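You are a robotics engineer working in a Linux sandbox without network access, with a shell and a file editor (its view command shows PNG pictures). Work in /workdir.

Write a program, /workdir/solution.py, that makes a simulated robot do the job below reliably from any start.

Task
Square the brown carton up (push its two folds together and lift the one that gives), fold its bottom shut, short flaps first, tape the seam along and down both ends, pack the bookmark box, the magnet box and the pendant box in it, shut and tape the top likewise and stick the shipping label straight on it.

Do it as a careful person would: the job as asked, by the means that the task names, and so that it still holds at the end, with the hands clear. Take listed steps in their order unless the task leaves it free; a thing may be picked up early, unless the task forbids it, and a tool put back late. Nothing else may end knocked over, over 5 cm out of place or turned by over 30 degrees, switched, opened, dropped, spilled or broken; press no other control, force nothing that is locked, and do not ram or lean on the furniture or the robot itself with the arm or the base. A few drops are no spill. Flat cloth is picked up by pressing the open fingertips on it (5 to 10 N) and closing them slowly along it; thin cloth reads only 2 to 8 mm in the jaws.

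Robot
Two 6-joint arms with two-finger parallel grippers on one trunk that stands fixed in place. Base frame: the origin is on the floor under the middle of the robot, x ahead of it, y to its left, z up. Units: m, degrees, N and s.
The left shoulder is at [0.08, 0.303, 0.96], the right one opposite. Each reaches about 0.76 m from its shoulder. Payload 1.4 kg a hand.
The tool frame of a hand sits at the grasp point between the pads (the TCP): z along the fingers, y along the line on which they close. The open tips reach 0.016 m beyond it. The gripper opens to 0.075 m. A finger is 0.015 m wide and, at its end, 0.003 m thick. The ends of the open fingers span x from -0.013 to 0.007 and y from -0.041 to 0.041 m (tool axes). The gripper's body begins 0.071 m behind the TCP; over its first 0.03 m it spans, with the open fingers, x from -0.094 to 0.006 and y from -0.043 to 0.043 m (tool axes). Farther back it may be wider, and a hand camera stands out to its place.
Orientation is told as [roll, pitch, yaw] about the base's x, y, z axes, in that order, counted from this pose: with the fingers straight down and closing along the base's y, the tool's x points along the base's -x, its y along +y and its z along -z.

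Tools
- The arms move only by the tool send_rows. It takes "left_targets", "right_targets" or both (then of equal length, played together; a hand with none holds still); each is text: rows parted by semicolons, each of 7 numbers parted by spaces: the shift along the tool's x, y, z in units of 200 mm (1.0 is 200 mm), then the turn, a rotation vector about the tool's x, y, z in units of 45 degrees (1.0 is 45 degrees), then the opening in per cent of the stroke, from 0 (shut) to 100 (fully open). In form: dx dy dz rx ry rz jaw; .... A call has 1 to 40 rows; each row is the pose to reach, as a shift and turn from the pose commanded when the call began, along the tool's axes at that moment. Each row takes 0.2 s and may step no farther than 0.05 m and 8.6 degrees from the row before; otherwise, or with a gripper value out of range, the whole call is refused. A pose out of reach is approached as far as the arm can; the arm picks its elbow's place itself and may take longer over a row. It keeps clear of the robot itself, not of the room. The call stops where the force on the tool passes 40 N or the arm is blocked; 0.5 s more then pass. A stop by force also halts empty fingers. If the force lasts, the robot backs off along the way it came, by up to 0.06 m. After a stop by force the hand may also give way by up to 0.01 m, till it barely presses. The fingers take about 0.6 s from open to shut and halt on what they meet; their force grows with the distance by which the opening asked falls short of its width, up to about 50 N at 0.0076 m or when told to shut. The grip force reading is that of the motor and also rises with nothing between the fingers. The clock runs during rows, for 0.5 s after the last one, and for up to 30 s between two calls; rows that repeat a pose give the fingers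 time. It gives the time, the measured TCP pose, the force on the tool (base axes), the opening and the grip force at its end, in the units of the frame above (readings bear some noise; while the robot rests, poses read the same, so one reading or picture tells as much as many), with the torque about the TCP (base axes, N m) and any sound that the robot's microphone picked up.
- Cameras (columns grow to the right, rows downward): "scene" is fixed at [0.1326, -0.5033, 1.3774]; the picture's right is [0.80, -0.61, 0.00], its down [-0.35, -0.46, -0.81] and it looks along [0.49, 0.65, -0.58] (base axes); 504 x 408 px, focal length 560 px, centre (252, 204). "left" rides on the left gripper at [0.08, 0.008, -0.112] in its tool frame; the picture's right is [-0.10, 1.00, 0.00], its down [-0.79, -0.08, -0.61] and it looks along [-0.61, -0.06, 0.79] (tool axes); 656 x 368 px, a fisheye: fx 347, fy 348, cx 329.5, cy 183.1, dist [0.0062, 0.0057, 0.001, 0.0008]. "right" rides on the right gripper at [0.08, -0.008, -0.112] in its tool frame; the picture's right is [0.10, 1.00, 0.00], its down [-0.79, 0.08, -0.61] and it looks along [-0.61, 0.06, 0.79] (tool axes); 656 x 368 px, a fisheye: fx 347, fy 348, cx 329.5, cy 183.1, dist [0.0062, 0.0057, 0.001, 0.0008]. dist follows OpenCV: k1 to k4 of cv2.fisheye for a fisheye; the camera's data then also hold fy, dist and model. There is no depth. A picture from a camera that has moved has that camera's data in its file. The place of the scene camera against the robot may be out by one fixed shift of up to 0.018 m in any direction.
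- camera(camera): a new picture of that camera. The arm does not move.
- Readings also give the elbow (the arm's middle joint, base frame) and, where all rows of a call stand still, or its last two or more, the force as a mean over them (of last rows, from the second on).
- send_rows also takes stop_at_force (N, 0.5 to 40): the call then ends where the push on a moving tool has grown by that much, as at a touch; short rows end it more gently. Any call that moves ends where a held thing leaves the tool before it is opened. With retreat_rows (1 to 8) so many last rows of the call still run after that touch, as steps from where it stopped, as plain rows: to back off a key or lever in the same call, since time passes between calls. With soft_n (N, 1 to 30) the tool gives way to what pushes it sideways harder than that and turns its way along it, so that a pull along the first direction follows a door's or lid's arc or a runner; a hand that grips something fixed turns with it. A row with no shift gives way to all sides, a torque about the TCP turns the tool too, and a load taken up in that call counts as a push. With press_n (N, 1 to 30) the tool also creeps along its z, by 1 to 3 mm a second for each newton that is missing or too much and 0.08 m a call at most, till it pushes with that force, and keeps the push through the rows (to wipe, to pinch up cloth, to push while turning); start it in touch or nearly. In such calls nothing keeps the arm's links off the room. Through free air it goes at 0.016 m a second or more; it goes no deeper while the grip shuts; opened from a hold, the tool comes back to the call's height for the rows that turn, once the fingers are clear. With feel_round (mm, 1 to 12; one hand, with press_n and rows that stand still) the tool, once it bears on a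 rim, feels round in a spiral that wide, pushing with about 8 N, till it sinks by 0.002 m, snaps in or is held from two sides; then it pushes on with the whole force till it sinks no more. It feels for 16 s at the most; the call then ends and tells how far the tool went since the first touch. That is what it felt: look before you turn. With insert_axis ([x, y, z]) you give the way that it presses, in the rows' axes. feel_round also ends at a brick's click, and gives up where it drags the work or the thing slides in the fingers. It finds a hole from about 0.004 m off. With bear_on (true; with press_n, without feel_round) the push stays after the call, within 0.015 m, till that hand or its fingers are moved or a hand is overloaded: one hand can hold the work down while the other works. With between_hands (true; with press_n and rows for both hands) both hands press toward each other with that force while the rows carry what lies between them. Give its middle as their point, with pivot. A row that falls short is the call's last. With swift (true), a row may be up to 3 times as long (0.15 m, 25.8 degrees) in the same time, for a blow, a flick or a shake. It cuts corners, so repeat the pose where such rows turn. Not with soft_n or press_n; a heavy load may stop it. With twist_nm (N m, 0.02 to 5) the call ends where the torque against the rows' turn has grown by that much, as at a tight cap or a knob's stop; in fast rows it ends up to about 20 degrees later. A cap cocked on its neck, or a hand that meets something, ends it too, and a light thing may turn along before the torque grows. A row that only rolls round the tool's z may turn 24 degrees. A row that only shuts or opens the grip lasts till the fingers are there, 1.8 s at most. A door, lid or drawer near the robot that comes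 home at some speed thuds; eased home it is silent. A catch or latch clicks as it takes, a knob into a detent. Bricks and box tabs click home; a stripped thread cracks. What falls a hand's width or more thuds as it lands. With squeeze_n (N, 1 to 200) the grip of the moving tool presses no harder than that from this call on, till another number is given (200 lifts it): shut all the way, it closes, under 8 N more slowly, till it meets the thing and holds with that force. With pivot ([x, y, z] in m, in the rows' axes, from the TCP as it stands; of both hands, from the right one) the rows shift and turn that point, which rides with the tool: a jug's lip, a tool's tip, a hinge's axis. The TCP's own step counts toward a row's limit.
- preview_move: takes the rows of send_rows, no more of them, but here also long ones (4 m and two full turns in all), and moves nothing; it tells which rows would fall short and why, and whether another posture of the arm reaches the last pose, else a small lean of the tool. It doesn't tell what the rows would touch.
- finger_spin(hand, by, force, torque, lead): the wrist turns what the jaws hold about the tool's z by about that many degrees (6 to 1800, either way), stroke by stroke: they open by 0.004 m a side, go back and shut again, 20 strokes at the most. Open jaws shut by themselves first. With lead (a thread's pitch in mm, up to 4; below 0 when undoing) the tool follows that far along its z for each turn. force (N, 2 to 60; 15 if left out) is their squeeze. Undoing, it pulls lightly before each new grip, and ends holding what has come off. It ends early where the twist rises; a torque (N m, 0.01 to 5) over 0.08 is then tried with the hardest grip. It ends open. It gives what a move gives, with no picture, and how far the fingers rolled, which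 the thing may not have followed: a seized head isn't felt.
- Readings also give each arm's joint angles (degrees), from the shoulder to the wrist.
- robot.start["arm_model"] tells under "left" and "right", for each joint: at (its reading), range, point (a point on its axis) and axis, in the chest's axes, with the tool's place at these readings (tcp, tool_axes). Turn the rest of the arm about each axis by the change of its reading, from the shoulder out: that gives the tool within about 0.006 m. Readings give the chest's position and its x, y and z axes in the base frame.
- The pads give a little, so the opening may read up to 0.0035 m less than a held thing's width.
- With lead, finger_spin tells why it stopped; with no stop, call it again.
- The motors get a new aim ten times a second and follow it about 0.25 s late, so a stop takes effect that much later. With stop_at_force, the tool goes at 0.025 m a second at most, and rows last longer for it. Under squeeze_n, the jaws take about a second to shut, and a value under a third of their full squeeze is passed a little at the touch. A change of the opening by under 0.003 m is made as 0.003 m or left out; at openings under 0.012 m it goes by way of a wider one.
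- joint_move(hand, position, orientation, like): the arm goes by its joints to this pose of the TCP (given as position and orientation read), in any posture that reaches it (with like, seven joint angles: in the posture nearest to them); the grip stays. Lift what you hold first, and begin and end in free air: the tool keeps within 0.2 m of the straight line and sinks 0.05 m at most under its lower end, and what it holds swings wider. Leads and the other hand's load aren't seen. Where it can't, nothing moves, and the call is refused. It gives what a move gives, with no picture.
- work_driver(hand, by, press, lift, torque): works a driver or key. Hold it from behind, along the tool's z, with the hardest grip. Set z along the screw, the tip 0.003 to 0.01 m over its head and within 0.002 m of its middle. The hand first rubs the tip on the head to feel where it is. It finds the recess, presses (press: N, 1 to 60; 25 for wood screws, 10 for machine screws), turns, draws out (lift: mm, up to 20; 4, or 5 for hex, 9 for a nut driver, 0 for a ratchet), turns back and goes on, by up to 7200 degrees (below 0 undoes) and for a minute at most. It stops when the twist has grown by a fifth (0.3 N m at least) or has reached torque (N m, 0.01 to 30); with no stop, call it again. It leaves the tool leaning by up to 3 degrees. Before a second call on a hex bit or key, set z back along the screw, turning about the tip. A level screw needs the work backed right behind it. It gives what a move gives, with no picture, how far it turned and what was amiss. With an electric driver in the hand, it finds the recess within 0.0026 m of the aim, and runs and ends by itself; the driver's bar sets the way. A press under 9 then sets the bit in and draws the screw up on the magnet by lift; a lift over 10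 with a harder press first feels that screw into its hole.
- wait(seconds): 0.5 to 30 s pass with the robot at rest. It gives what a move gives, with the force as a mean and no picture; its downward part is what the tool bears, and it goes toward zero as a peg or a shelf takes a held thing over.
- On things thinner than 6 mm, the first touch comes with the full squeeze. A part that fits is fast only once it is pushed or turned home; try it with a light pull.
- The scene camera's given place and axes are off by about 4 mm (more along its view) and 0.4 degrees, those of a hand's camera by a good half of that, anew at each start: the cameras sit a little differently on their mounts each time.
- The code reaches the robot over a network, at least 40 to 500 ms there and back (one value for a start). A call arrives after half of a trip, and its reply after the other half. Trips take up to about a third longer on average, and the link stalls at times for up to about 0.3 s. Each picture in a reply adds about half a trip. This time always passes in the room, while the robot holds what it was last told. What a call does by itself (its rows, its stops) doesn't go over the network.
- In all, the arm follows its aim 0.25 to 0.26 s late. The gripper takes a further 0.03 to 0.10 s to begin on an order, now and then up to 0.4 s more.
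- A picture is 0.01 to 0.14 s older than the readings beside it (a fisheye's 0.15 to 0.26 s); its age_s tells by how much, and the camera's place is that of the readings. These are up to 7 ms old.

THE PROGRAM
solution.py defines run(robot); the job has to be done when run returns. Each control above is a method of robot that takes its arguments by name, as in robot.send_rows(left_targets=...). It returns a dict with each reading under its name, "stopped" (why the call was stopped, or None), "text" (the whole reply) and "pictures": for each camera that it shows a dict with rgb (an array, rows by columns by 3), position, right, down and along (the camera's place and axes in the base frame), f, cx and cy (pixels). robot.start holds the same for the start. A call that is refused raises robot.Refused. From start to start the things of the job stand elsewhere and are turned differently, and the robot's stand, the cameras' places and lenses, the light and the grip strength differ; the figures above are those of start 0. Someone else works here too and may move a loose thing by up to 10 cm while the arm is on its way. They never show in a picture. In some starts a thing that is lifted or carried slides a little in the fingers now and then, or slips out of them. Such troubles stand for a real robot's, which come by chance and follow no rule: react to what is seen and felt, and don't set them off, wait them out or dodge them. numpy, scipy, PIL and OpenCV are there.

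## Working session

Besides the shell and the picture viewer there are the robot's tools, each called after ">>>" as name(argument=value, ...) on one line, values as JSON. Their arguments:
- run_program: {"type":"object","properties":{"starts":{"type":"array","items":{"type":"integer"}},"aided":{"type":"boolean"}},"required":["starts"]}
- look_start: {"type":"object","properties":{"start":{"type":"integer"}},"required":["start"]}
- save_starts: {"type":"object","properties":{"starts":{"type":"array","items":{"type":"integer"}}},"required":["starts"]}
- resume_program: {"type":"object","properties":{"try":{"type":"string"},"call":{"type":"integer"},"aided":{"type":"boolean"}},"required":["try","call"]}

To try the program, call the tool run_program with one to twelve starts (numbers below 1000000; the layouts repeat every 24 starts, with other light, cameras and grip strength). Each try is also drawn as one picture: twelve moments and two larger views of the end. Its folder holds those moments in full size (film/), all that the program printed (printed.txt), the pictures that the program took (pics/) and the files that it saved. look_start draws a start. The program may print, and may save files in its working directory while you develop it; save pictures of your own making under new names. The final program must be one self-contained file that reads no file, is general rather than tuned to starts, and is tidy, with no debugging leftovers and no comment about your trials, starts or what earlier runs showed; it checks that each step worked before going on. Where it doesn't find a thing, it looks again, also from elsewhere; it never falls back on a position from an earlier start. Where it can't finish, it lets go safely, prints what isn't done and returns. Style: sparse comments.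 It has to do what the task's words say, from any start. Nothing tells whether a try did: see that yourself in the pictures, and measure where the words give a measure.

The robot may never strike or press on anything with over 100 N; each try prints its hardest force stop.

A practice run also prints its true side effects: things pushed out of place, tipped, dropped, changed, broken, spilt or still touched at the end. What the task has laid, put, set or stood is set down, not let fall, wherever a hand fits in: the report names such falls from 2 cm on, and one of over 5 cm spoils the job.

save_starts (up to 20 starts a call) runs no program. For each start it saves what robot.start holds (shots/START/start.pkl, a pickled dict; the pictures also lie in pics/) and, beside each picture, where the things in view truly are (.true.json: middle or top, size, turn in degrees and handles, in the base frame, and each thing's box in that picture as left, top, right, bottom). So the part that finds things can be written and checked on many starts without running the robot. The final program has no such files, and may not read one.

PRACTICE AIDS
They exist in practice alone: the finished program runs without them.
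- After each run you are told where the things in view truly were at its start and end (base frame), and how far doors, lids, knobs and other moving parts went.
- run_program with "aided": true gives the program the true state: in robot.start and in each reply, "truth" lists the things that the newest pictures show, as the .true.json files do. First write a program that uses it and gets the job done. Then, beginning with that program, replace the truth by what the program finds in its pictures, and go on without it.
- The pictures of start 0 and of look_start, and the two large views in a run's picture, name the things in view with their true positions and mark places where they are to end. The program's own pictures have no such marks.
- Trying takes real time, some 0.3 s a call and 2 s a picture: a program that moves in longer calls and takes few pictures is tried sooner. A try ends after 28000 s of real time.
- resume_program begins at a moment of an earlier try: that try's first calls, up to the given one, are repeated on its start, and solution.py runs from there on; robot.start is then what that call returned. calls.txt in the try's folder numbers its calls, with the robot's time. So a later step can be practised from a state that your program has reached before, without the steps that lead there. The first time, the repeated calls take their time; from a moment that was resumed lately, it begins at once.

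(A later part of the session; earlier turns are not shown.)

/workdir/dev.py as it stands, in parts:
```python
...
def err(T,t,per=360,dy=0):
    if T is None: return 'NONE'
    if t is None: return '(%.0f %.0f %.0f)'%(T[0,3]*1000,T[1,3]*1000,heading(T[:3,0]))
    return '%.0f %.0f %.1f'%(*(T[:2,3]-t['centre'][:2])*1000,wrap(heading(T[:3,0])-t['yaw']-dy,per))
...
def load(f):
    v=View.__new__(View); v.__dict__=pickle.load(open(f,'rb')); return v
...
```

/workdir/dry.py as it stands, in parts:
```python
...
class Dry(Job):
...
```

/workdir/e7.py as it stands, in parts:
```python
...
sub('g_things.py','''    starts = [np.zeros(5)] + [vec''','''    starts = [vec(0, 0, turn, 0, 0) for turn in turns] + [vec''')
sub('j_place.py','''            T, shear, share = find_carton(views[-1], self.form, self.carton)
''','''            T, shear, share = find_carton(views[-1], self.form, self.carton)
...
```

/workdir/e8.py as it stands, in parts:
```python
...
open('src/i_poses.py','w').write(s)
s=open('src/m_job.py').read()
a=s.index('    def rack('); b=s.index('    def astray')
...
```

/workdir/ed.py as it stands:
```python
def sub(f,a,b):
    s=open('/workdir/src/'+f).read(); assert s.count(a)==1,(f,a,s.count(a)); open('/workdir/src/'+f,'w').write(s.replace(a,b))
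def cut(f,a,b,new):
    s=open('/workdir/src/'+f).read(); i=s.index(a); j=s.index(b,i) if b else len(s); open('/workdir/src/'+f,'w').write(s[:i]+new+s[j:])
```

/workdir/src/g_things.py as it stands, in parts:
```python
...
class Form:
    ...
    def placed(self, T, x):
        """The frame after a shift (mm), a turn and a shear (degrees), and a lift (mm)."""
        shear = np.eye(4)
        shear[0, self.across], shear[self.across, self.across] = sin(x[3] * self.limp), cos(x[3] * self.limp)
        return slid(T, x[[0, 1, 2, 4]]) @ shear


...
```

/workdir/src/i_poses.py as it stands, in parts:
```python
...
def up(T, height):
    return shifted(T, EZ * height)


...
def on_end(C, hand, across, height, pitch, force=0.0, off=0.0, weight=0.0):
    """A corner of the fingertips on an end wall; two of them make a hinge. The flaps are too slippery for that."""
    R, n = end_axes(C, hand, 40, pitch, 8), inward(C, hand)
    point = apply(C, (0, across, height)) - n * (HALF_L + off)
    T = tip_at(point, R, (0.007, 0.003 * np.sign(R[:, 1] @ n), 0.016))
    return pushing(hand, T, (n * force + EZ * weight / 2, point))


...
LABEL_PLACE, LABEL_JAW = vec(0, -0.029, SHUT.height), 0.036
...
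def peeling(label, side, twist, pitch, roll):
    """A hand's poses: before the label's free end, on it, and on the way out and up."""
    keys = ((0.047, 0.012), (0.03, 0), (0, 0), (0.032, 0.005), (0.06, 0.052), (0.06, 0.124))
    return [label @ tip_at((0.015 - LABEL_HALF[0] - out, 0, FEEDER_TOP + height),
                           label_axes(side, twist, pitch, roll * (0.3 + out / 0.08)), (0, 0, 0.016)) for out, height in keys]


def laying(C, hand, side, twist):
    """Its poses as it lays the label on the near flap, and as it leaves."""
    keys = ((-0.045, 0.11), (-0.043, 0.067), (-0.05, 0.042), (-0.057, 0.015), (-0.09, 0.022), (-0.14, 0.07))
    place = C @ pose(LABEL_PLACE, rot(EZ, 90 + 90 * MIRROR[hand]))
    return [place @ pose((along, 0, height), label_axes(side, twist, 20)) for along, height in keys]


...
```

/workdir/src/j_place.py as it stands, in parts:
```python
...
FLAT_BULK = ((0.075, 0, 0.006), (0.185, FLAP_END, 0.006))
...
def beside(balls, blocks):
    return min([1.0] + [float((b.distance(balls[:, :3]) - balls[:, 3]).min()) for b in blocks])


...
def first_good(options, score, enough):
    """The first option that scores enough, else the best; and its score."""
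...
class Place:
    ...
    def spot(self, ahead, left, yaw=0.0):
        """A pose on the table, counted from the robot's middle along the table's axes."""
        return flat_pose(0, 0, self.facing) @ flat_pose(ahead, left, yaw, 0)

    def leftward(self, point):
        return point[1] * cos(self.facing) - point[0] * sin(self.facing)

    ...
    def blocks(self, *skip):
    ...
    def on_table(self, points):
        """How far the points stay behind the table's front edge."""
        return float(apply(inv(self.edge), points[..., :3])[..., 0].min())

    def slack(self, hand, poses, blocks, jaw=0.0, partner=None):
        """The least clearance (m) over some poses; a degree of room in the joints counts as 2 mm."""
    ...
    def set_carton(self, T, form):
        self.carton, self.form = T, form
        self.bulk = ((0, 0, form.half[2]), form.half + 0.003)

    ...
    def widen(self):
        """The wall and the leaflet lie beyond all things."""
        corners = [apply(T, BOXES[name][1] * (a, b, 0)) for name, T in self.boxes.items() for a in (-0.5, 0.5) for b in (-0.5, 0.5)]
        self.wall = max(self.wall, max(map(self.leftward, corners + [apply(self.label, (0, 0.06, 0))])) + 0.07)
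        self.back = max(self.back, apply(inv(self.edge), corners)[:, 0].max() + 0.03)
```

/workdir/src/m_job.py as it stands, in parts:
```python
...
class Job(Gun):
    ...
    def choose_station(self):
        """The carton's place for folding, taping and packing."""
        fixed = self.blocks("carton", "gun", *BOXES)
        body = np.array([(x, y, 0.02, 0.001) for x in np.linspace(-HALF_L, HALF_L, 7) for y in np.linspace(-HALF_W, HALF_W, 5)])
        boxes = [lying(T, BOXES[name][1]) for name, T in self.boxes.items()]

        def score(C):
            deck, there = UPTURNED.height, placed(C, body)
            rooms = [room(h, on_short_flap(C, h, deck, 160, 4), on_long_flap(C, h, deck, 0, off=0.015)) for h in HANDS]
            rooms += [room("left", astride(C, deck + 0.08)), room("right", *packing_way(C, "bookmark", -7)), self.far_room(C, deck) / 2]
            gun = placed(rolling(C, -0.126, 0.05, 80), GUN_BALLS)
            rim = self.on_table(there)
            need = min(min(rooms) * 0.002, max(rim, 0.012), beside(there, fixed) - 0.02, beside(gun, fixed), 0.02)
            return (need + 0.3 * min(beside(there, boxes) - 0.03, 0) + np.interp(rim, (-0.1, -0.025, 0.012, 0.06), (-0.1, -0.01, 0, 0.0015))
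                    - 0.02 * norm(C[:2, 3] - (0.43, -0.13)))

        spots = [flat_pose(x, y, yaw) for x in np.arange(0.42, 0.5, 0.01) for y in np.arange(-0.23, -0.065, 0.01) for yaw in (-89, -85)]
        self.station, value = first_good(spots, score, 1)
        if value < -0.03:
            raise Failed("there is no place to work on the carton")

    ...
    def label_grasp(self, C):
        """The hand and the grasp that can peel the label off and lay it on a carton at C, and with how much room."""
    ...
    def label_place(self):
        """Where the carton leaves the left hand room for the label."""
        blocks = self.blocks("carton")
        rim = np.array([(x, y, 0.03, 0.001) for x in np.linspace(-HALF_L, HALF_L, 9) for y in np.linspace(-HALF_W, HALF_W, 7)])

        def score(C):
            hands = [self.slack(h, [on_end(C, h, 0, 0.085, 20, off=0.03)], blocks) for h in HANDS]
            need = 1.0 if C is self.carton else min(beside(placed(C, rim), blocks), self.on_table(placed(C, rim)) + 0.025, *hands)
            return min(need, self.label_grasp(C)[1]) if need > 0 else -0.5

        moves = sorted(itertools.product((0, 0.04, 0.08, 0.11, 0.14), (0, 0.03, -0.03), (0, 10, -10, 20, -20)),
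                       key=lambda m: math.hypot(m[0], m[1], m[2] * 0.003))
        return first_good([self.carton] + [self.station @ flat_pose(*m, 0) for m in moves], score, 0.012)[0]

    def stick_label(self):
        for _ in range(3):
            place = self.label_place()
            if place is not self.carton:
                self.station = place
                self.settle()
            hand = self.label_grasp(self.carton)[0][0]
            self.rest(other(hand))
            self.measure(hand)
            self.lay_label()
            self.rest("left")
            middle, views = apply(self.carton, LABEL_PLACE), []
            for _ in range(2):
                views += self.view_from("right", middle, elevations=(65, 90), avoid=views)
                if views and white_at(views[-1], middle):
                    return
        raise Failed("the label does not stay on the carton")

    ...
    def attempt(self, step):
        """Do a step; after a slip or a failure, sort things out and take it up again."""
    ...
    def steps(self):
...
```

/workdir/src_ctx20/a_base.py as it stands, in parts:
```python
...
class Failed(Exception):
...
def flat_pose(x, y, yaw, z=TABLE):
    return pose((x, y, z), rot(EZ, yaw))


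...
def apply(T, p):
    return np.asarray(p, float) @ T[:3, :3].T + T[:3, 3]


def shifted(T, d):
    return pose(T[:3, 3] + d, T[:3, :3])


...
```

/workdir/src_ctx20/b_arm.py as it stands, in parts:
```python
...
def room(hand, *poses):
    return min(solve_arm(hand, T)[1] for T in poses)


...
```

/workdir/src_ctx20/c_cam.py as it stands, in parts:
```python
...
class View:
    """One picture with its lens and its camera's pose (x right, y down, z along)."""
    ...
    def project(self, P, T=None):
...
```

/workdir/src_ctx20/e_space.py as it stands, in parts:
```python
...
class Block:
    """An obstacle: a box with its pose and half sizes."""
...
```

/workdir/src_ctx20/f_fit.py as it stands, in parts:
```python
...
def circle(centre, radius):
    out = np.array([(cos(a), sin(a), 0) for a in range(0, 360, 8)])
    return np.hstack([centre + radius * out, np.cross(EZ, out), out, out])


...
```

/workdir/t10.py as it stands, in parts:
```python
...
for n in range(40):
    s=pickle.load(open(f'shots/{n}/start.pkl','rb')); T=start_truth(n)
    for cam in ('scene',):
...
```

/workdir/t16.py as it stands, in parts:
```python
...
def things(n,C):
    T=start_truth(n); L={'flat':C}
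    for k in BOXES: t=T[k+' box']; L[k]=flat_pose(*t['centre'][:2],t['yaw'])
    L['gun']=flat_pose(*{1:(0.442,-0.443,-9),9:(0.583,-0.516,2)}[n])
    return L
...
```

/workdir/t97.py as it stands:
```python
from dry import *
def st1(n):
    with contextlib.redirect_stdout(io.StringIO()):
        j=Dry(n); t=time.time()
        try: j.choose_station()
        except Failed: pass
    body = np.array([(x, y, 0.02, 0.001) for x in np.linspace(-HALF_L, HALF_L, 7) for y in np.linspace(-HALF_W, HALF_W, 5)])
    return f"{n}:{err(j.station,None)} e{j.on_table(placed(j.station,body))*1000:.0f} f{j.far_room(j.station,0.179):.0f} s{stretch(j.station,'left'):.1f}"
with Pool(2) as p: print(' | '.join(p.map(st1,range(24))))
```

>>> look_start(start=22)

```text
t: 0.0
left_position: [0.2739, -0.0028, 0.9556]
left_orientation: [0.0, -0.3, -0.2]
left_force: [0.1, 0.8, -1.1]
left_torque: [0.01, 0.01, -0.01]
left_opening: 0.0749
left_gripper_force: 0.2
left_joint angles: [49.7, 28.2, 0.0, 74.7, 76.9, 90.2, 49.5]
left_elbow: [0.1541, 0.1892, 1.1931]
right_position: [0.1581, -0.5386, 1.0099]
right_orientation: [-0.6, 0.3, -0.2]
right_force: [-0.3, 0.7, 0.2]
right_torque: [0.01, 0.03, 0.04]
right_opening: 0.0749
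right_gripper_force: 0.2
right_joint angles: [-58.9, 1.2, 0.0, 96.7, 81.8, 90.6, -58.7]
right_elbow: [0.0731, -0.3221, 1.2239]
chest position: [-0.0001, -0.0001, 0.9599]
chest axes: [[1.0, 0.0002, 0.0], [-0.0002, 1.0, 0.0], [0.0, 0.0, 1.0]]
pictures: runs/110_start22/pics/000_scene.png, runs/110_start22/pics/000_right.png, runs/110_start22/pics/000_left.png
```

View /workdir/runs/110_start22/pics/000_scene.png

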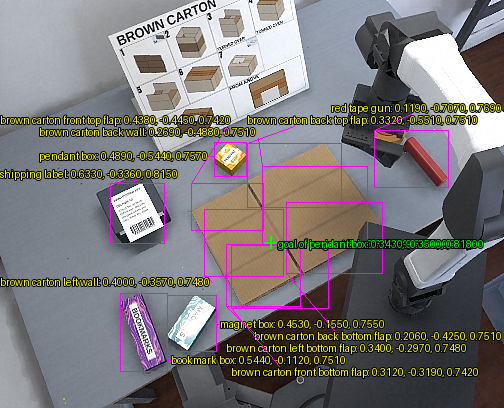

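```bash
cd /workdir && cat t95.py; cat > t99.py <<'E'
from dry import *
import cv2
tiles=[]
for n in range(24):
    with contextlib.redirect_stdout(io.StringIO()): j=Dry(n)
    st=pickle.load(open(f'shots/{n}/start.pkl','rb')); v=View(st['pictures']['scene'])
    mid=np.mean([j.leftward(p) for p in (j.gun[:3,3],j.label[:3,3],apply(j.carton,(0.075,0,0)))])
    im=np.ascontiguousarray(np.asarray(st['pictures']['scene']['rgb'])[...,::-1]).astype(np.uint8)
    e=apply(inv(j.spot(0,0)),j.edge[:3,3])[0]
    for w,c in ((j.wall,(0,255,0)),(mid+0.57,(0,0,255))):
        P=np.array([j.spot(a,w)[:3,3] for a in np.linspace(e,e+0.55,12)]); P[:,2]=TABLE
        uv=v.project(P)
        uv=uv[0] if isinstance(uv,tuple) else uv
        for p in uv: cv2.circle(im,(int(p[0]),int(p[1])),3,c,-1)
    im=cv2.resize(im[:,:300],None,fx=0.65,fy=0.65); cv2.putText(im,str(n),(5,20),0,0.7,(0,0,0),2); tiles.append(im)
cv2.imwrite('v/m.png',np.vstack([np.hstack(tiles[i:i+8]) for i in (0,8,16)]))
E
python3 t99.py
```

```text
from dev import *
job=loadjob('107_start1031',3)
for name,v in runviews('107_start1031',job.rig):
    n=int(name.split('_')[0])
    if 245<n<335:
        print(name,end=' ')
        for f in (AJAR,GAPING): find_carton(v,f[UPTURNED],job.station@pose((0,0.04 if v.T[0,3]>9 else 0,0)))
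```

View /workdir/v/m.png

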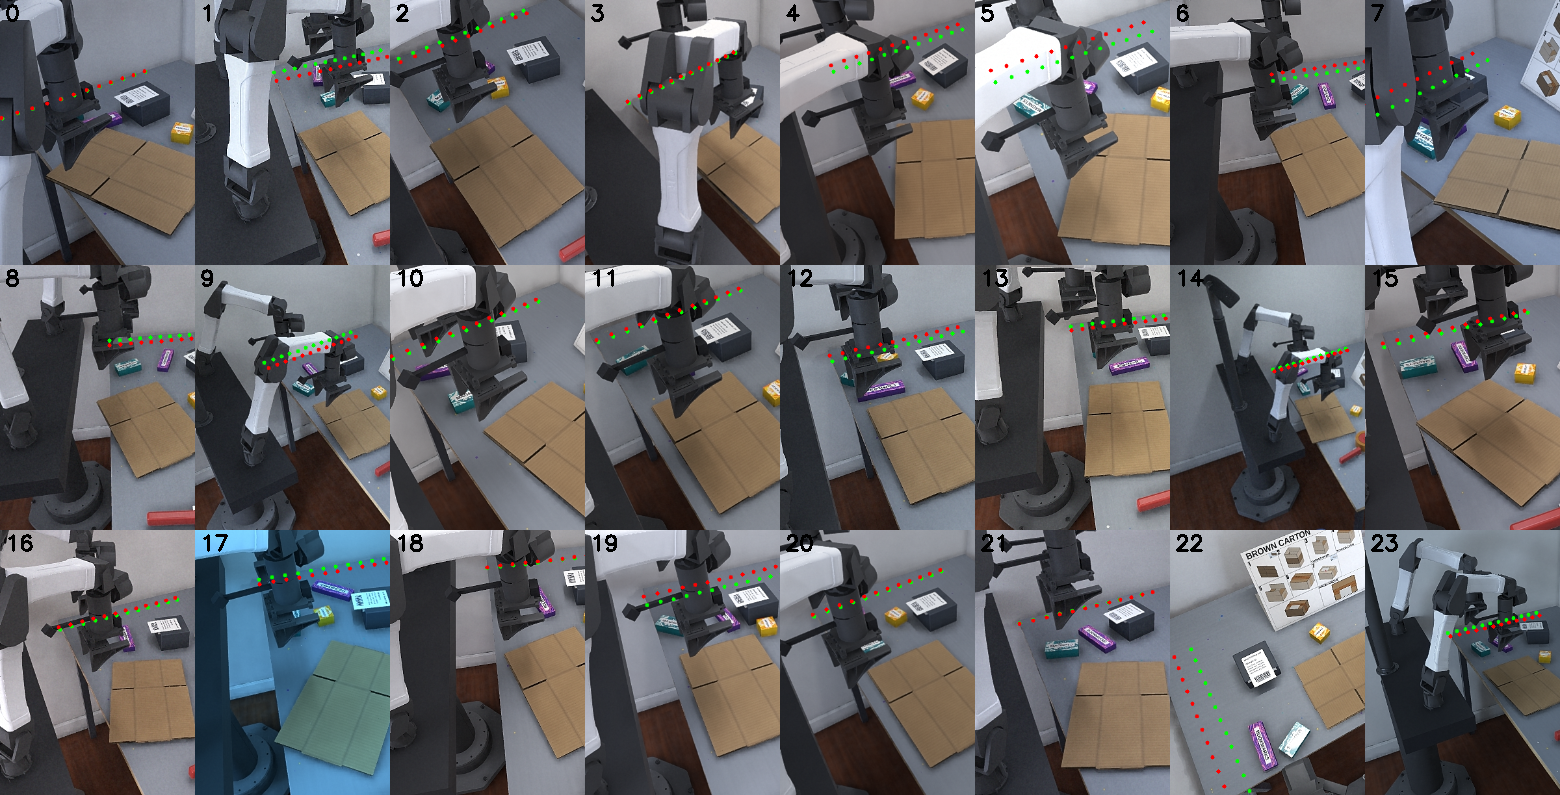

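```bash
cd /workdir && python3 - <<'E'
from ed import *
sub('j_place.py','''        """The wall and the leaflet lie beyond all things."""
''','''        """The wall and the leaflet lie beyond all things, the wall over half a table from their middle."""
        middle = (self.gun[:3, 3] + self.label[:3, 3] + apply(self.carton, FLAT_BULK[0])) / 3
''')
sub('j_place.py','''        self.wall = max(self.wall, max(map(self.leftward, corners + [apply(self.label, (0, 0.06, 0))])) + 0.07)
''','''        leftmost = max(map(self.leftward, corners + [apply(self.label, (0, 0.06, 0))]))
        self.wall = max(self.wall, leftmost + 0.07, self.leftward(middle) + 0.57)
''')
sub('m_job.py','if value < -0.03:\n            raise Failed("there is no place','if value < -0.05:\n            raise Failed("there is no place')
E
python3 t97.py; python3 t94.py | head -8; python3 dry.py 22
```

```text
0:(450 -130 -89) e54 f40 s0.0 | 1:(430 -130 -89) e119 f48 s0.0 | 2:(430 -130 -89) e87 f48 s0.0 | 3:(430 -130 -89) e86 f48 s0.0 | 4:(460 -130 -89) e64 f35 s0.0 | 5:(430 -130 -89) e74 f48 s0.0 | 6:(480 -150 -89) e43 f25 s0.3 | 7:(450 -130 -89) e58 f40 s0.0 | 8:(430 -130 -89) e93 f48 s0.0 | 9:(480 -150 -89) e32 f25 s0.3 | 10:(430 -130 -89) e86 f48 s0.0 | 11:(430 -130 -89) e77 f48 s0.0 | 12:(430 -130 -89) e85 f48 s0.0 | 13:(430 -150 -89) e84 f48 s0.0 | 14:(420 -130 -89) e92 f51 s0.0 | 15:(420 -150 -89) e118 f51 s0.0 | 16:(450 -130 -89) e58 f40 s0.0 | 17:(430 -130 -89) e83 f48 s0.0 | 18:(430 -130 -89) e74 f48 s0.0 | 19:(430 -130 -89) e73 f48 s0.0 | 20:(450 -130 -89) e62 f40 s0.0 | 21:(430 -130 -89) e134 f48 s0.0 | 22:(450 -230 -89) e-16 f36 s1.0 | 23:(470 -120 -89) e59 f30 s0.0
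18 x0.46 y-0.22 -85 edge -17 free 32 sfl32 lfl19 endl52 sfr18 lfr49 endr52 astr48 pack60 tape32 gun29
22 x0.44 y-0.23 -89 edge -23 free 47 sfl37 lfl22 endl52 sfr27 lfr53 endr55 astr48 pack63 tape35 gun30
20 x0.43 y-0.24 -89 edge -24 free 56 sfl34 lfl20 endl52 sfr25 lfr54 endr55 astr48 pack65 tape27 gun44
17 x0.42 y-0.25 -89 edge -24 free 66 sfl29 lfl17 endl52 sfr23 lfr54 endr55 astr48 pack66 tape19 gun58
16 x0.45 y-0.23 -85 edge -17 free 33 sfl28 lfl17 endl52 sfr16 lfr50 endr52 astr48 pack63 tape24 gun43
21 x0.46 y-0.21 -85 edge -24 free 39 sfl40 lfl32 endl53 sfr21 lfr49 endr53 astr49 pack58 tape33 gun22
20 x0.45 y-0.22 -85 edge -24 free 39 sfl40 lfl31 endl53 sfr20 lfr50 endr53 astr49 pack62 tape25 gun36
16 x0.45 y-0.22 -89 edge -23 free 42 sfl40 lfl24 endl52 sfr29 lfr52 endr55 astr48 pack60 tape39 gun16
22 cpu 63 sim 972 calls 394 ok D (429 -304 -105) slid 113 25  ('right', (1, 12, 24, 0)) -0.00031796437482552165 [0. 0. 0.]
     14 odd: making ro:NOVIEW flat carton left .. sticking :OUT OF REACH right [ 15.  16. 129. -23. 132. 118.]
```

```bash
cd /workdir && cat > d1.py <<'E'
from dry import *
n=int(sys.argv[1]); j=Dry(n)
for name,step in j.steps(): print('STEP',name); j.attempt(step)
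E
python3 d1.py 22 | grep -v "goal\|roll\|^ *None\|^ *$" | grep "STEP\|OUT\|NOVIEW\|label\|Failed\|steadying\|pitches\|slid\|drag\|stor" | cut -c1-150; grep -n "def laying" -A14 src/i_poses.py; grep -n "def peeling" -A16 src/i_poses.py; grep -n "def dabbing" -A8 src/i_poses.py
```

```text
STEP finding the things
STEP making room
NOVIEW flat carton left
[#49 120s] drag | l p=[ 0.359 -0.192  0.739] e=[-0. -0.  0.] F=[0. 0. 0.] o=0.0 | r p=[ 0.339 -0.427  0.76 ] e=[-0.  0. -0.] F=[0. 0. 0.] o=0.0
   slid (0.11295067721093388, 25.299999999999986) (0.0, 0.0)
STEP squaring the carton up
STEP standing it bottom up
   pitches [[30, 30, 30, 28, 25, 20, 20, 20], [30, 30, 30, 28, 25, 20, 20, 20]]
STEP shutting its bottom
OUT OF REACH left [55. 54. 28. 55. 88. 48.]
OUT OF REACH left [55. 59. 16. 62. 88. 48.]
OUT OF REACH left [52. 53. 28. 56. 80. 44.]
STEP taping its bottom
   steadying (0.021788856965221974, 86) [ -0.027  -0.038 -27.567  49.221 -48.267]
STEP turning it over
   pitches [[25, 25, 25, 25, 25, 25, 25, 25], [25, 25, 25, 25, 25, 25, 25, 25]]
   pitches [[32, 32, 32, 30, 18, 18, 18], [32, 32, 32, 30, 18, 18, 18]]
STEP packing the bookmark box
STEP packing the magnet box
STEP packing the pendant box
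STEP shutting its top
STEP taping its top
   steadying (0.015575636646921083, 86) [ -0.044  -0.053 -12.088  53.406 -51.367]
STEP putting the tape gun back
STEP sticking the label on
   pitches [[20, 20, 20, 20, 20], [20, 20, 20, 20, 20]]
  Failed the label cannot be taken None [ 0.602 -0.301  0.886]
   pitches [[20, 20, 20, 20, 20], [20, 20, 20, 20, 20]]
   label ('right', (1, 12, 24, 0)) -0.00031796437482552165 [0. 0. 0.]
OUT OF REACH right [ 15.  29. 132. -40. 132. 118.]
OUT OF REACH right [ 15.  28. 132. -38. 132. 118.]
OUT OF REACH right [ 15.  26. 132. -36. 132. 118.]
OUT OF REACH right [ 15.  25. 132. -34. 132. 118.]
OUT OF REACH right [ 15.  23. 131. -32. 132. 118.]
OUT OF REACH right [ 15.  22. 131. -30. 132. 118.]
OUT OF REACH right [ 15.  20. 131. -28. 132. 118.]
OUT OF REACH right [ 15.  19. 130. -27. 132. 118.]
OUT OF REACH right [ 15.  17. 129. -25. 132. 118.]
OUT OF REACH right [ 15.  16. 129. -23. 132. 118.]
STEP clearing the hands
221:def laying(C, hand, side, twist):
222-    """Its poses as it lays the label on the near flap, and as it leaves."""
223-    keys = ((-0.045, 0.11), (-0.043, 0.067), (-0.05, 0.042), (-0.057, 0.015), (-0.09, 0.022), (-0.14, 0.07))
224-    place = C @ pose(LABEL_PLACE, rot(EZ, 90 + 90 * MIRROR[hand]))
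225-    return [place @ pose((along, 0, height), label_axes(side, twist, 20)) for along, height in keys]
226-
227-
228-def dabbing(C, hand, pitch, along, across, height, force=0.0):
229-    """The other hand's shut fingers over the label."""
230-    point = apply(C, LABEL_PLACE + (MIRROR[hand] * along, across, height))
231-    return pushing(hand, tip_at(point, end_axes(C, hand, 25, pitch)), (-EZ * force, point))
214:def peeling(label, side, twist, pitch, roll):
215-    """A hand's poses: before the label's free end, on it, and on the way out and up."""
216-    keys = ((0.047, 0.012), (0.03, 0), (0, 0), (0.032, 0.005), (0.06, 0.052), (0.06, 0.124))
217-    return [label @ tip_at((0.015 - LABEL_HALF[0] - out, 0, FEEDER_TOP + height),
218-                           label_axes(side, twist, pitch, roll * (0.3 + out / 0.08)), (0, 0, 0.016)) for out, height in keys]
219-
220-
221-def laying(C, hand, side, twist):
222-    """Its poses as it lays the label on the near flap, and as it leaves."""
223-    keys = ((-0.045, 0.11), (-0.043, 0.067), (-0.05, 0.042), (-0.057, 0.015), (-0.09, 0.022), (-0.14, 0.07))
224-    place = C @ pose(LABEL_PLACE, rot(EZ, 90 + 90 * MIRROR[hand]))
225-    return [place @ pose((along, 0, height), label_axes(side, twist, 20)) for along, height in keys]
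226-
227-
228-def dabbing(C, hand, pitch, along, across, height, force=0.0):
229-    """The other hand's shut fingers over the label."""
230-    point = apply(C, LABEL_PLACE + (MIRROR[hand] * along, across, height))
228:def dabbing(C, hand, pitch, along, across, height, force=0.0):
229-    """The other hand's shut fingers over the label."""
230-    point = apply(C, LABEL_PLACE + (MIRROR[hand] * along, across, height))
231-    return pushing(hand, tip_at(point, end_axes(C, hand, 25, pitch)), (-EZ * force, point))
```

```bash
cd /workdir && grep -n "def label_axes" -B6 -A8 src/i_poses.py; grep -n "def room" -B3 -A8 src/b_arm.py; grep -n "LIMITS\|LOW\b" src/b_arm.py | head -5; cat > t100.py <<'E'
from dry import *
with contextlib.redirect_stdout(io.StringIO()): j=Dry(22); j.choose_station()
j.boxes={}; j.set_carton(j.station,SHUT)
bl=j.blocks('label','carton')
for hand in HANDS:
  for side in (-1,1):
    for pitch in (24,30,40):
      print(hand,side,pitch,[[round(room(hand,T)) for T in peeling(j.label,side,tw,pitch,0)[2::1]] for tw in (-24,-12,0,12,24,36)])
for hand in HANDS:
  for side in (-1,1):
      print('lay',hand,side,[round(1000*j.slack(hand,laying(j.station,hand,side,tw),j.blocks('carton'))) for tw in (-24,-12,0,12,24,36)])
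C=j.station; b2=bl+[Block(up(C, SHUT.half[2]), SHUT.half + 0.003)]
for side in (-1,1): print('peel',side,[(round(1000*j.slack('right',peeling(j.label,side,tw,30,0),bl,LABEL_JAW)),round(1000*j.slack('right',peeling(j.label,side,tw,30,0),b2,LABEL_JAW))) for tw in (-24,-12,0,12,24,36)])
E
python3 t100.py
```

```text
203-    return [C @ pose((a, b, z), rot(EX, t) @ box_grasp(name, 0, -7)[:3, :3]) for a, b, z, t in keys]
204-
205-
206-LABEL_PLACE, LABEL_JAW = vec(0, -0.029, SHUT.height), 0.036
207-
208-
209:def label_axes(side, twist, pitch, roll=0.0):
210-    """The hand with its camera on either side; it twists within the pads' plane, so that the label only bends across."""
211-    return aim(EX * cos(pitch) - EZ * sin(pitch), side * EY) @ rot(EY, twist) @ rot(EZ, roll)
212-
213-
214-def peeling(label, side, twist, pitch, roll):
215-    """A hand's poses: before the label's free end, on it, and on the way out and up."""
216-    keys = ((0.047, 0.012), (0.03, 0), (0, 0), (0.032, 0.005), (0.06, 0.052), (0.06, 0.124))
217-    return [label @ tip_at((0.015 - LABEL_HALF[0] - out, 0, FEEDER_TOP + height),
47-    return upper, fore, wrist, wrist @ pose(R @ WRIST_TO_TCP - (0, 0, WRIST), R)
48-
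49-
50:def room(hand, *poses):
51-    return min(solve_arm(hand, T)[1] for T in poses)
52-
53-
54-def within_reach(hand, T):
55-    q, spare = solve_arm(hand, T)
56-    if spare >= 1:
57-        return T
58-    q = q + max(0.0, 105 - math.degrees(FORE_BEND) - q[2]) * vec(0, -0.49, 1, -0.51, 0, 0)
4:LOW = vec(-148, -88, 2, -88, 2, -118)
35:    room = min((q - LOW).min(), (HIGH - q).min(), math.degrees(bend) - 15 - over * 500, (norm(w) - 0.16) * 500)
59:    return arm_frames(hand, np.clip(q, LOW + 1, HIGH - 1))[-1]
left -1 24 [[-37, -21, 11, 2], [-33, -17, 17, 11], [-35, -19, 15, 8], [-42, -25, 0, -14], [-53, -37, -22, -24], [-68, -52, -36, -38]]
left -1 30 [[-42, -26, -13, -18], [-39, -23, 4, -15], [-40, -24, -1, -16], [-47, -31, -17, -21], [-57, -41, -27, -31], [-72, -56, -41, -44]]
left -1 40 [[-56, -40, -28, -36], [-52, -36, -25, -32], [-53, -37, -25, -32], [-59, -43, -31, -37], [-68, -52, -40, -45], [-81, -66, -52, -57]]
left 1 24 [[-34, -18, 16, 10], [-33, -17, 17, 11], [-38, -22, 8, -1], [-47, -31, -17, -20], [-61, -45, -31, -33], [-77, -62, -47, -49]]
left 1 30 [[-39, -23, 2, -15], [-39, -23, 3, -15], [-43, -27, -14, -19], [-52, -37, -23, -28], [-66, -50, -36, -40], [-82, -66, -53, -56]]
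left 1 40 [[-52, -36, -25, -32], [-52, -36, -24, -32], [-56, -40, -29, -36], [-65, -49, -37, -43], [-77, -61, -49, -55], [-92, -77, -65, -69]]
right -1 24 [[40, 39, 48, 52], [45, 42, 40, 40], [34, 32, 29, 29], [25, 24, 23, 23], [-20, -18, -18, -23], [-58, -54, -51, -54]]
right -1 30 [[50, 50, 54, 56], [49, 47, 44, 44], [38, 36, 35, 35], [30, 29, 28, 28], [-23, -20, -19, -25], [-57, -53, -49, -53]]
right -1 40 [[62, 61, 59, 63], [57, 54, 52, 52], [47, 45, 44, 44], [23, 29, 30, 17], [-29, -24, -23, -30], [-58, -53, -50, -55]]
right 1 24 [[-46, -56, -59, -59], [-19, -26, -33, -33], [-4, -8, -12, -12], [5, 2, 0, 0], [10, 8, 7, 7], [13, 12, 10, 10]]
right 1 30 [[-45, -53, -60, -60], [-23, -29, -35, -35], [-8, -12, -17, -17], [1, -2, -5, -5], [6, 4, 2, 2], [9, 8, 7, 7]]
right 1 40 [[-42, -48, -53, -53], [-25, -30, -35, -35], [-13, -17, -21, -21], [-5, -7, -10, -10], [1, -1, -3, -3], [4, 3, 1, 1]]
lay left -1 [45, 43, 39, 33, -44, -116]
lay left 1 [-66, -15, 9, 21, 28, 32]
lay right -1 [-100, -69, -42, -56, -123, -98]
lay right 1 [15, -35, -80, -105, -115, -124]
peel -1 [(48, -32), (46, -29), (41, -27), (33, -18), (-50, -50), (-114, -114)]
peel 1 [(-119, -119), (-70, -70), (-33, -33), (-10, -10), (5, -47), (13, -49)]
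```

```bash
cd /workdir && python3 - <<'E'
from ed import *
cut('m_job.py','        moves = sorted(itertools.product((0, 0.04, 0.08, 0.11, 0.14)','    def stick_label','''        moves = itertools.product((0, 0.03, -0.03), (0, -0.04, -0.08, -0.11, -0.14, 0.16, 0.22, 0.28), (0, 10, -10, 20, -20, 40, -40))
        places = [shifted(self.station @ flat_pose(0, 0, turn, 0), self.edge[:3, :2] @ shift)
                  for *shift, turn in sorted(moves, key=lambda m: math.hypot(m[0], m[1], m[2] * 0.003))]
        return first_good([self.carton] + places, score, 0.012)[0]

''')
sub('m_job.py','"""Where the carton leaves the left hand room for the label."""','"""Where the carton leaves a hand room for the label."""')
E
grep -n "def stick_label" src/m_job.py; cat > t100.py <<'E'
from dry import *
with contextlib.redirect_stdout(io.StringIO()): j=Dry(22); j.choose_station()
j.boxes={}; j.set_carton(j.station,SHUT)
t=time.time(); C=j.label_place(); print(err(C,None),j.label_grasp(C),time.time()-t)
blocks=j.blocks('carton')
rim = np.array([(x, y, 0.03, 0.001) for x in np.linspace(-HALF_L, HALF_L, 9) for y in np.linspace(-HALF_W, HALF_W, 7)])
print([j.slack(h, [on_end(C, h, 0, 0.085, 20, off=0.03)], blocks) for h in HANDS],beside(placed(C, rim), blocks), j.on_table(placed(C, rim)))
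E
python3 t100.py
```

```text
511:    def stick_label(self):
(450 -230 -109) (('right', (1, 0, 30, -8)), -0.015233298453672404) 11.793475866317749
[0.03628778910391171, 0.05815392377278837] 0.0718947530168921 0.0005590092084810649
```

```bash
cd /workdir && cat > t100.py <<'E'
from dry import *
with contextlib.redirect_stdout(io.StringIO()): j=Dry(22); j.choose_station()
j.boxes={}; j.set_carton(j.station,SHUT)
blocks=j.blocks('carton')
rim = np.array([(x, y, 0.03, 0.001) for x in np.linspace(-HALF_L, HALF_L, 9) for y in np.linspace(-HALF_W, HALF_W, 7)])
res=[]
for a in (-0.03,0,0.03,0.06):
 for l in (-0.25,-0.2,-0.14,-0.08,0,0.1,0.16,0.22,0.28):
  for turn in (-60,-40,-20,0,20,40,60):
    C=shifted(j.station @ flat_pose(0, 0, turn, 0), j.edge[:3, :2] @ (a,l))
    b,t=beside(placed(C, rim), blocks), j.on_table(placed(C, rim))
    if b<0 or t<-0.03: continue
    hs=[max(j.slack(h, [on_end(C, h, 0, 0.085, p, off=0.03)], blocks) for p in (-10,4,20,36,52)) for h in HANDS]
    g=j.label_grasp(C)
    b2=j.blocks("label", "carton") + [Block(up(C, SHUT.half[2]), SHUT.half + 0.003)]
    res.append((g[1],f'{a} {l} {turn} {err(C,None)} b{b*1000:.0f} t{t*1000:.0f} hs {np.round(np.array(hs)*1000)} {g[0]} {g[1]*1000:.0f}'))
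for r in sorted(res,reverse=True)[:25]: print(r[1])
E
python3 t100.py; grep -n "def end_axes" -A16 src/i_poses.py
```

```text
-0.03 0.16 -40 (540 -94 -129) b38 t2 hs [-27.  60.] ('right', (1, 24, 30, -8)) 12
-0.03 0.16 -60 (540 -94 -149) b30 t-16 hs [-146.   60.] ('right', (1, 24, 30, -8)) 9
-0.03 0.16 -20 (540 -94 -109) b22 t-29 hs [-35.  58.] ('right', (1, 12, 30, -8)) 7
0 0.16 -20 (561 -115 -109) b22 t1 hs [-59.  57.] ('right', (1, 12, 30, -8)) 2
0 0.16 -60 (561 -115 -149) b29 t14 hs [-170.   61.] ('right', (1, 24, 30, -8)) 0
0.06 0.16 -60 (604 -157 -149) b28 t74 hs [-220.   60.] ('right', (1, 12, 24, 0)) -0
0.06 0.16 -40 (604 -157 -129) b22 t92 hs [-102.   58.] ('right', (1, 12, 24, 0)) -0
0.06 0.1 -60 (563 -200 -149) b28 t74 hs [-189.   61.] ('right', (1, 12, 24, 0)) -0
0.06 0.1 -40 (563 -200 -129) b21 t92 hs [-74.  60.] ('right', (1, 12, 24, 0)) -0
0.06 0 -60 (493 -272 -149) b6 t74 hs [-149.   60.] ('right', (1, 12, 24, 0)) -0
0.06 0 -40 (493 -272 -129) b31 t92 hs [-41.  60.] ('right', (1, 12, 24, 0)) -0
0.06 -0.14 -60 (396 -372 -149) b42 t74 hs [-121.   14.] ('right', (1, 12, 24, 0)) -0
0.06 -0.08 -60 (438 -329 -149) b4 t74 hs [-129.   55.] ('right', (1, 12, 24, 0)) -0
0.03 0.16 -60 (583 -136 -149) b29 t44 hs [-195.   61.] ('right', (1, 12, 24, 0)) -0
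0.03 0.16 -40 (583 -136 -129) b37 t62 hs [-77.  59.] ('right', (1, 12, 24, 0)) -0
0.03 0.1 -60 (541 -179 -149) b56 t44 hs [-162.   60.] ('right', (1, 12, 24, 0)) -0
0.03 0.1 -40 (541 -179 -129) b51 t62 hs [-47.  60.] ('right', (1, 12, 24, 0)) -0
0.03 0 -60 (472 -251 -149) b36 t44 hs [-120.   61.] ('right', (1, 12, 24, 0)) -0
0.03 0 -40 (472 -251 -129) b59 t62 hs [23. 61.] ('right', (1, 12, 24, 0)) -0
0.03 -0.08 -60 (416 -308 -149) b34 t44 hs [-99.  34.] ('right', (1, 12, 24, 0)) -0
0 0.16 -40 (561 -115 -129) b37 t32 hs [-52.  60.] ('right', (1, 12, 24, 0)) -0
0 0.1 -60 (519 -158 -149) b81 t14 hs [-136.   58.] ('right', (1, 12, 24, 0)) -0
0 0.1 -40 (519 -158 -129) b76 t32 hs [-75.  61.] ('right', (1, 12, 24, 0)) -0
0 0 -60 (450 -230 -149) b62 t14 hs [-92.  48.] ('right', (1, 12, 24, 0)) -0
0 0 -40 (450 -230 -129) b82 t32 hs [32. 60.] ('right', (1, 12, 24, 0)) -0
22:def end_axes(C, hand, tilt, pitch, skew=0.0):
23-    """Shut fingers at the hand's end of the carton, tilted away from it and pitched toward the robot."""
24-    upright = aim(inward(C, hand) * sin(tilt) - EZ * cos(tilt), -C[:3, 1])
25-    return rot(EZ, -MIRROR[hand] * skew) @ rot(C[:3, 0], pitch) @ upright
26-
27-
28-def at_fold(C, hand, along, height, extra_tilt=0.0):
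29-    R = end_axes(C, hand, FOLD_TILT[hand] + extra_tilt, 20, 12)
30-    corner = (0.007, 0.003 * np.sign(R[:, 1] @ inward(C, hand)), 0.016)
31-    return tip_at(apply(C, (along, 0, height + FOLD_CORNER[hand])), R, corner)
32-
33-
34-def fold_at(angle):
35-    """Where the right fold stands, along and over the flat carton, with the end walls at this angle."""
36-    return 0.11 + 0.15 * cos(angle), 0.15 * (sin(angle) - sin(2))
37-
38-
```

```bash
cd /workdir && cat src/h_calib.py; grep -n "def viewpoints" -A22 src/*.py; grep -n "def varied" -A14 src/*.py
```

```text
# ---------------------------------------------------------------- calibration on the flat carton

CAMERA = vec(0.08, 0, -0.112)


def looking(eye, target, down, aside=0.0):
    """The tool pose whose camera stands at eye and shows the target at the fingertips, or that far aside."""
    R = aim(np.subtract(target, eye), -np.asarray(down, float)) @ rot(EX, aside) @ rot(EY, 29)
    return pose(eye - R @ CAMERA, R)


def in_sight(T, points):
    """The share of the points that the camera of a hand at T sees past its shut fingers."""
    x, y, z = ((apply(inv(T), points) - CAMERA) @ rot(EY, -37.7)).T
    aside, rise = np.abs(np.degrees(np.arctan2(y, z))), np.degrees(np.arctan2(x, np.hypot(y, z)))
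    return ((aside < 48) & (rise < 26) & (rise > -13) & (aside > 0.75 * (14 - rise))).mean()


def viewpoints(hand, target, distances, elevations, count, aside=0.0):
    dice = np.random.default_rng(1)
    for _ in range(count):
        up, round_, roll = dice.uniform(*elevations), dice.uniform(0, 360), dice.uniform(0, 360)
        ray = vec(cos(up) * cos(round_), cos(up) * sin(round_), sin(up))
        down = rot(ray, roll) @ np.cross(ray, EX + EY * 0.1)
        T = looking(target + ray * dice.uniform(*distances), target, down, dice.uniform(-aside, aside))
        if room(hand, T) > 10:
            yield T


def varied(hand, poses, count, start):
    """Poses that differ most in their joint angles, in a handy order."""
    Q = np.array([solve_arm(hand, T)[0] for T in poses])
    spread = Q / vec(12, 25, 25, 30, 25, 45)
    picks = [int(np.linalg.norm(spread - spread.mean(0), axis=1).argmin())]
    while len(picks) < min(count, len(poses)):
        picks.append(int(np.linalg.norm(spread[:, None] - spread[picks], axis=-1).min(1).argmax()))
    order, q = [], solve_arm(hand, start)[0]
    while picks:
        picks.sort(key=lambda i: -np.abs(Q[i] - q).max())
        order.append(picks.pop())
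        q = Q[order[-1]]
    return [poses[i] for i in order]


def nudge(x):
    return pose(x[:3] * 0.001, expm(np.radians(x[3:])))


def flat_marks(view, flat, reach, eye=None):
    field = view.field("warm")
    found = [trace(view, field, edges, flat, reach, eye, edges is FLAT_SLOTS) for edges in (FLAT_RIMS, FLAT_SLOTS)]
    return [np.vstack([f[i] for f in found]) for i in range(3)]


def match_flat(view, flat, first, reaches):
    """The carton's edges in a picture whose camera is not quite at the pose first."""
    x = np.zeros(6)
    for reach in reaches:
        marks = flat_marks(view, flat, reach, first @ nudge(x))
        fit = least_squares(lambda x: np.r_[misfit(view, marks, flat, first @ nudge(x)), x[:3] / 30, x[3:] / 10],
                            x, loss="cauchy", f_scale=max(0.7, reach / 6), max_nfev=25)
        x = fit.x
    good = np.abs(fit.fun[:-6]) < 1.2
    return [m[good] for m in marks] if good.sum() >= 60 else None


def adjust(rig, views, flat):
    """Fit the joints' offsets and sag, the cameras' seats and the carton's pose to all pictures."""
    seat = vec(2, 2, 2, 0.25, 0.25, 0.25)
    prior = np.r_[[1, 2, 2, 3, 3, 3, 0, 2, 2, 10, 10, 10] * 2, seat, seat, seat * (6, 6, 6, 2, 2, 2), 50, 50, 10]

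    def adopt(x, views):
        x = x * prior
        rig.offset.update(left=x[:12].reshape(2, 6), right=x[12:24].reshape(2, 6))
        rig.mount.update(left=nudge(x[24:30]), right=nudge(x[30:36]), scene=nudge(x[36:42]))
        for view in views:
            rig.repose(view)
        return slid(flat, x[42:])

    def errors(x):
        T = adopt(x, [view for view, _ in pairs])
        return [misfit(view, marks, T) for view, marks in pairs]

    x, T = np.zeros(len(prior)), flat
    for first in (True, False, False):
        pairs = []
        for view in views:
            rough = spot_flat([view], T, 0.07) if first else T
            marks = None if rough is None else match_flat(view, T, T @ inv(rough) @ view.T, (20, 12, 6, 3)[2 - 2 * first:])
            pairs += [] if marks is None else [(view, marks)]
        for loss, scale in (("soft_l1", 1.5), ("cauchy", 0.5))[1 - first:]:
            x = least_squares(lambda x: np.r_[np.concatenate([[]] + errors(x)) * 0.2, x], x, loss=loss, f_scale=scale, max_nfev=12).x
        fitting = [view.name for (view, _), e in zip(pairs, errors(x)) if np.sqrt(np.mean(e ** 2)) < 2.5]
        print("  calib", [round(float(np.sqrt(np.mean(e ** 2))), 1) for e in errors(x)])  # DEBUG
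        T = adopt(x, views)
    rig.recount()
    return T, min(fitting.count(h) for h in HANDS) >= 5
src/h_calib.py:19:def viewpoints(hand, target, distances, elevations, count, aside=0.0):
src/h_calib.py-20-    dice = np.random.default_rng(1)
src/h_calib.py-21-    for _ in range(count):
src/h_calib.py-22-        up, round_, roll = dice.uniform(*elevations), dice.uniform(0, 360), dice.uniform(0, 360)
src/h_calib.py-23-        ray = vec(cos(up) * cos(round_), cos(up) * sin(round_), sin(up))
src/h_calib.py-24-        down = rot(ray, roll) @ np.cross(ray, EX + EY * 0.1)
src/h_calib.py-25-        T = looking(target + ray * dice.uniform(*distances), target, down, dice.uniform(-aside, aside))
src/h_calib.py-26-        if room(hand, T) > 10:
src/h_calib.py-27-            yield T
src/h_calib.py-28-
src/h_calib.py-29-
src/h_calib.py-30-def varied(hand, poses, count, start):
src/h_calib.py-31-    """Poses that differ most in their joint angles, in a handy order."""
src/h_calib.py-32-    Q = np.array([solve_arm(hand, T)[0] for T in poses])
src/h_calib.py-33-    spread = Q / vec(12, 25, 25, 30, 25, 45)
src/h_calib.py-34-    picks = [int(np.linalg.norm(spread - spread.mean(0), axis=1).argmin())]
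src/h_calib.py-35-    while len(picks) < min(count, len(poses)):
src/h_calib.py-36-        picks.append(int(np.linalg.norm(spread[:, None] - spread[picks], axis=-1).min(1).argmax()))
src/h_calib.py-37-    order, q = [], solve_arm(hand, start)[0]
src/h_calib.py-38-    while picks:
src/h_calib.py-39-        picks.sort(key=lambda i: -np.abs(Q[i] - q).max())
src/h_calib.py-40-        order.append(picks.pop())
src/h_calib.py-41-        q = Q[order[-1]]
src/h_calib.py:30:def varied(hand, poses, count, start):
src/h_calib.py-31-    """Poses that differ most in their joint angles, in a handy order."""
src/h_calib.py-32-    Q = np.array([solve_arm(hand, T)[0] for T in poses])
src/h_calib.py-33-    spread = Q / vec(12, 25, 25, 30, 25, 45)
src/h_calib.py-34-    picks = [int(np.linalg.norm(spread - spread.mean(0), axis=1).argmin())]
src/h_calib.py-35-    while len(picks) < min(count, len(poses)):
src/h_calib.py-36-        picks.append(int(np.linalg.norm(spread[:, None] - spread[picks], axis=-1).min(1).argmax()))
src/h_calib.py-37-    order, q = [], solve_arm(hand, start)[0]
src/h_calib.py-38-    while picks:
src/h_calib.py-39-        picks.sort(key=lambda i: -np.abs(Q[i] - q).max())
src/h_calib.py-40-        order.append(picks.pop())
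src/h_calib.py-41-        q = Q[order[-1]]
src/h_calib.py-42-    return [poses[i] for i in order]
src/h_calib.py-43-
src/h_calib.py-44-
```

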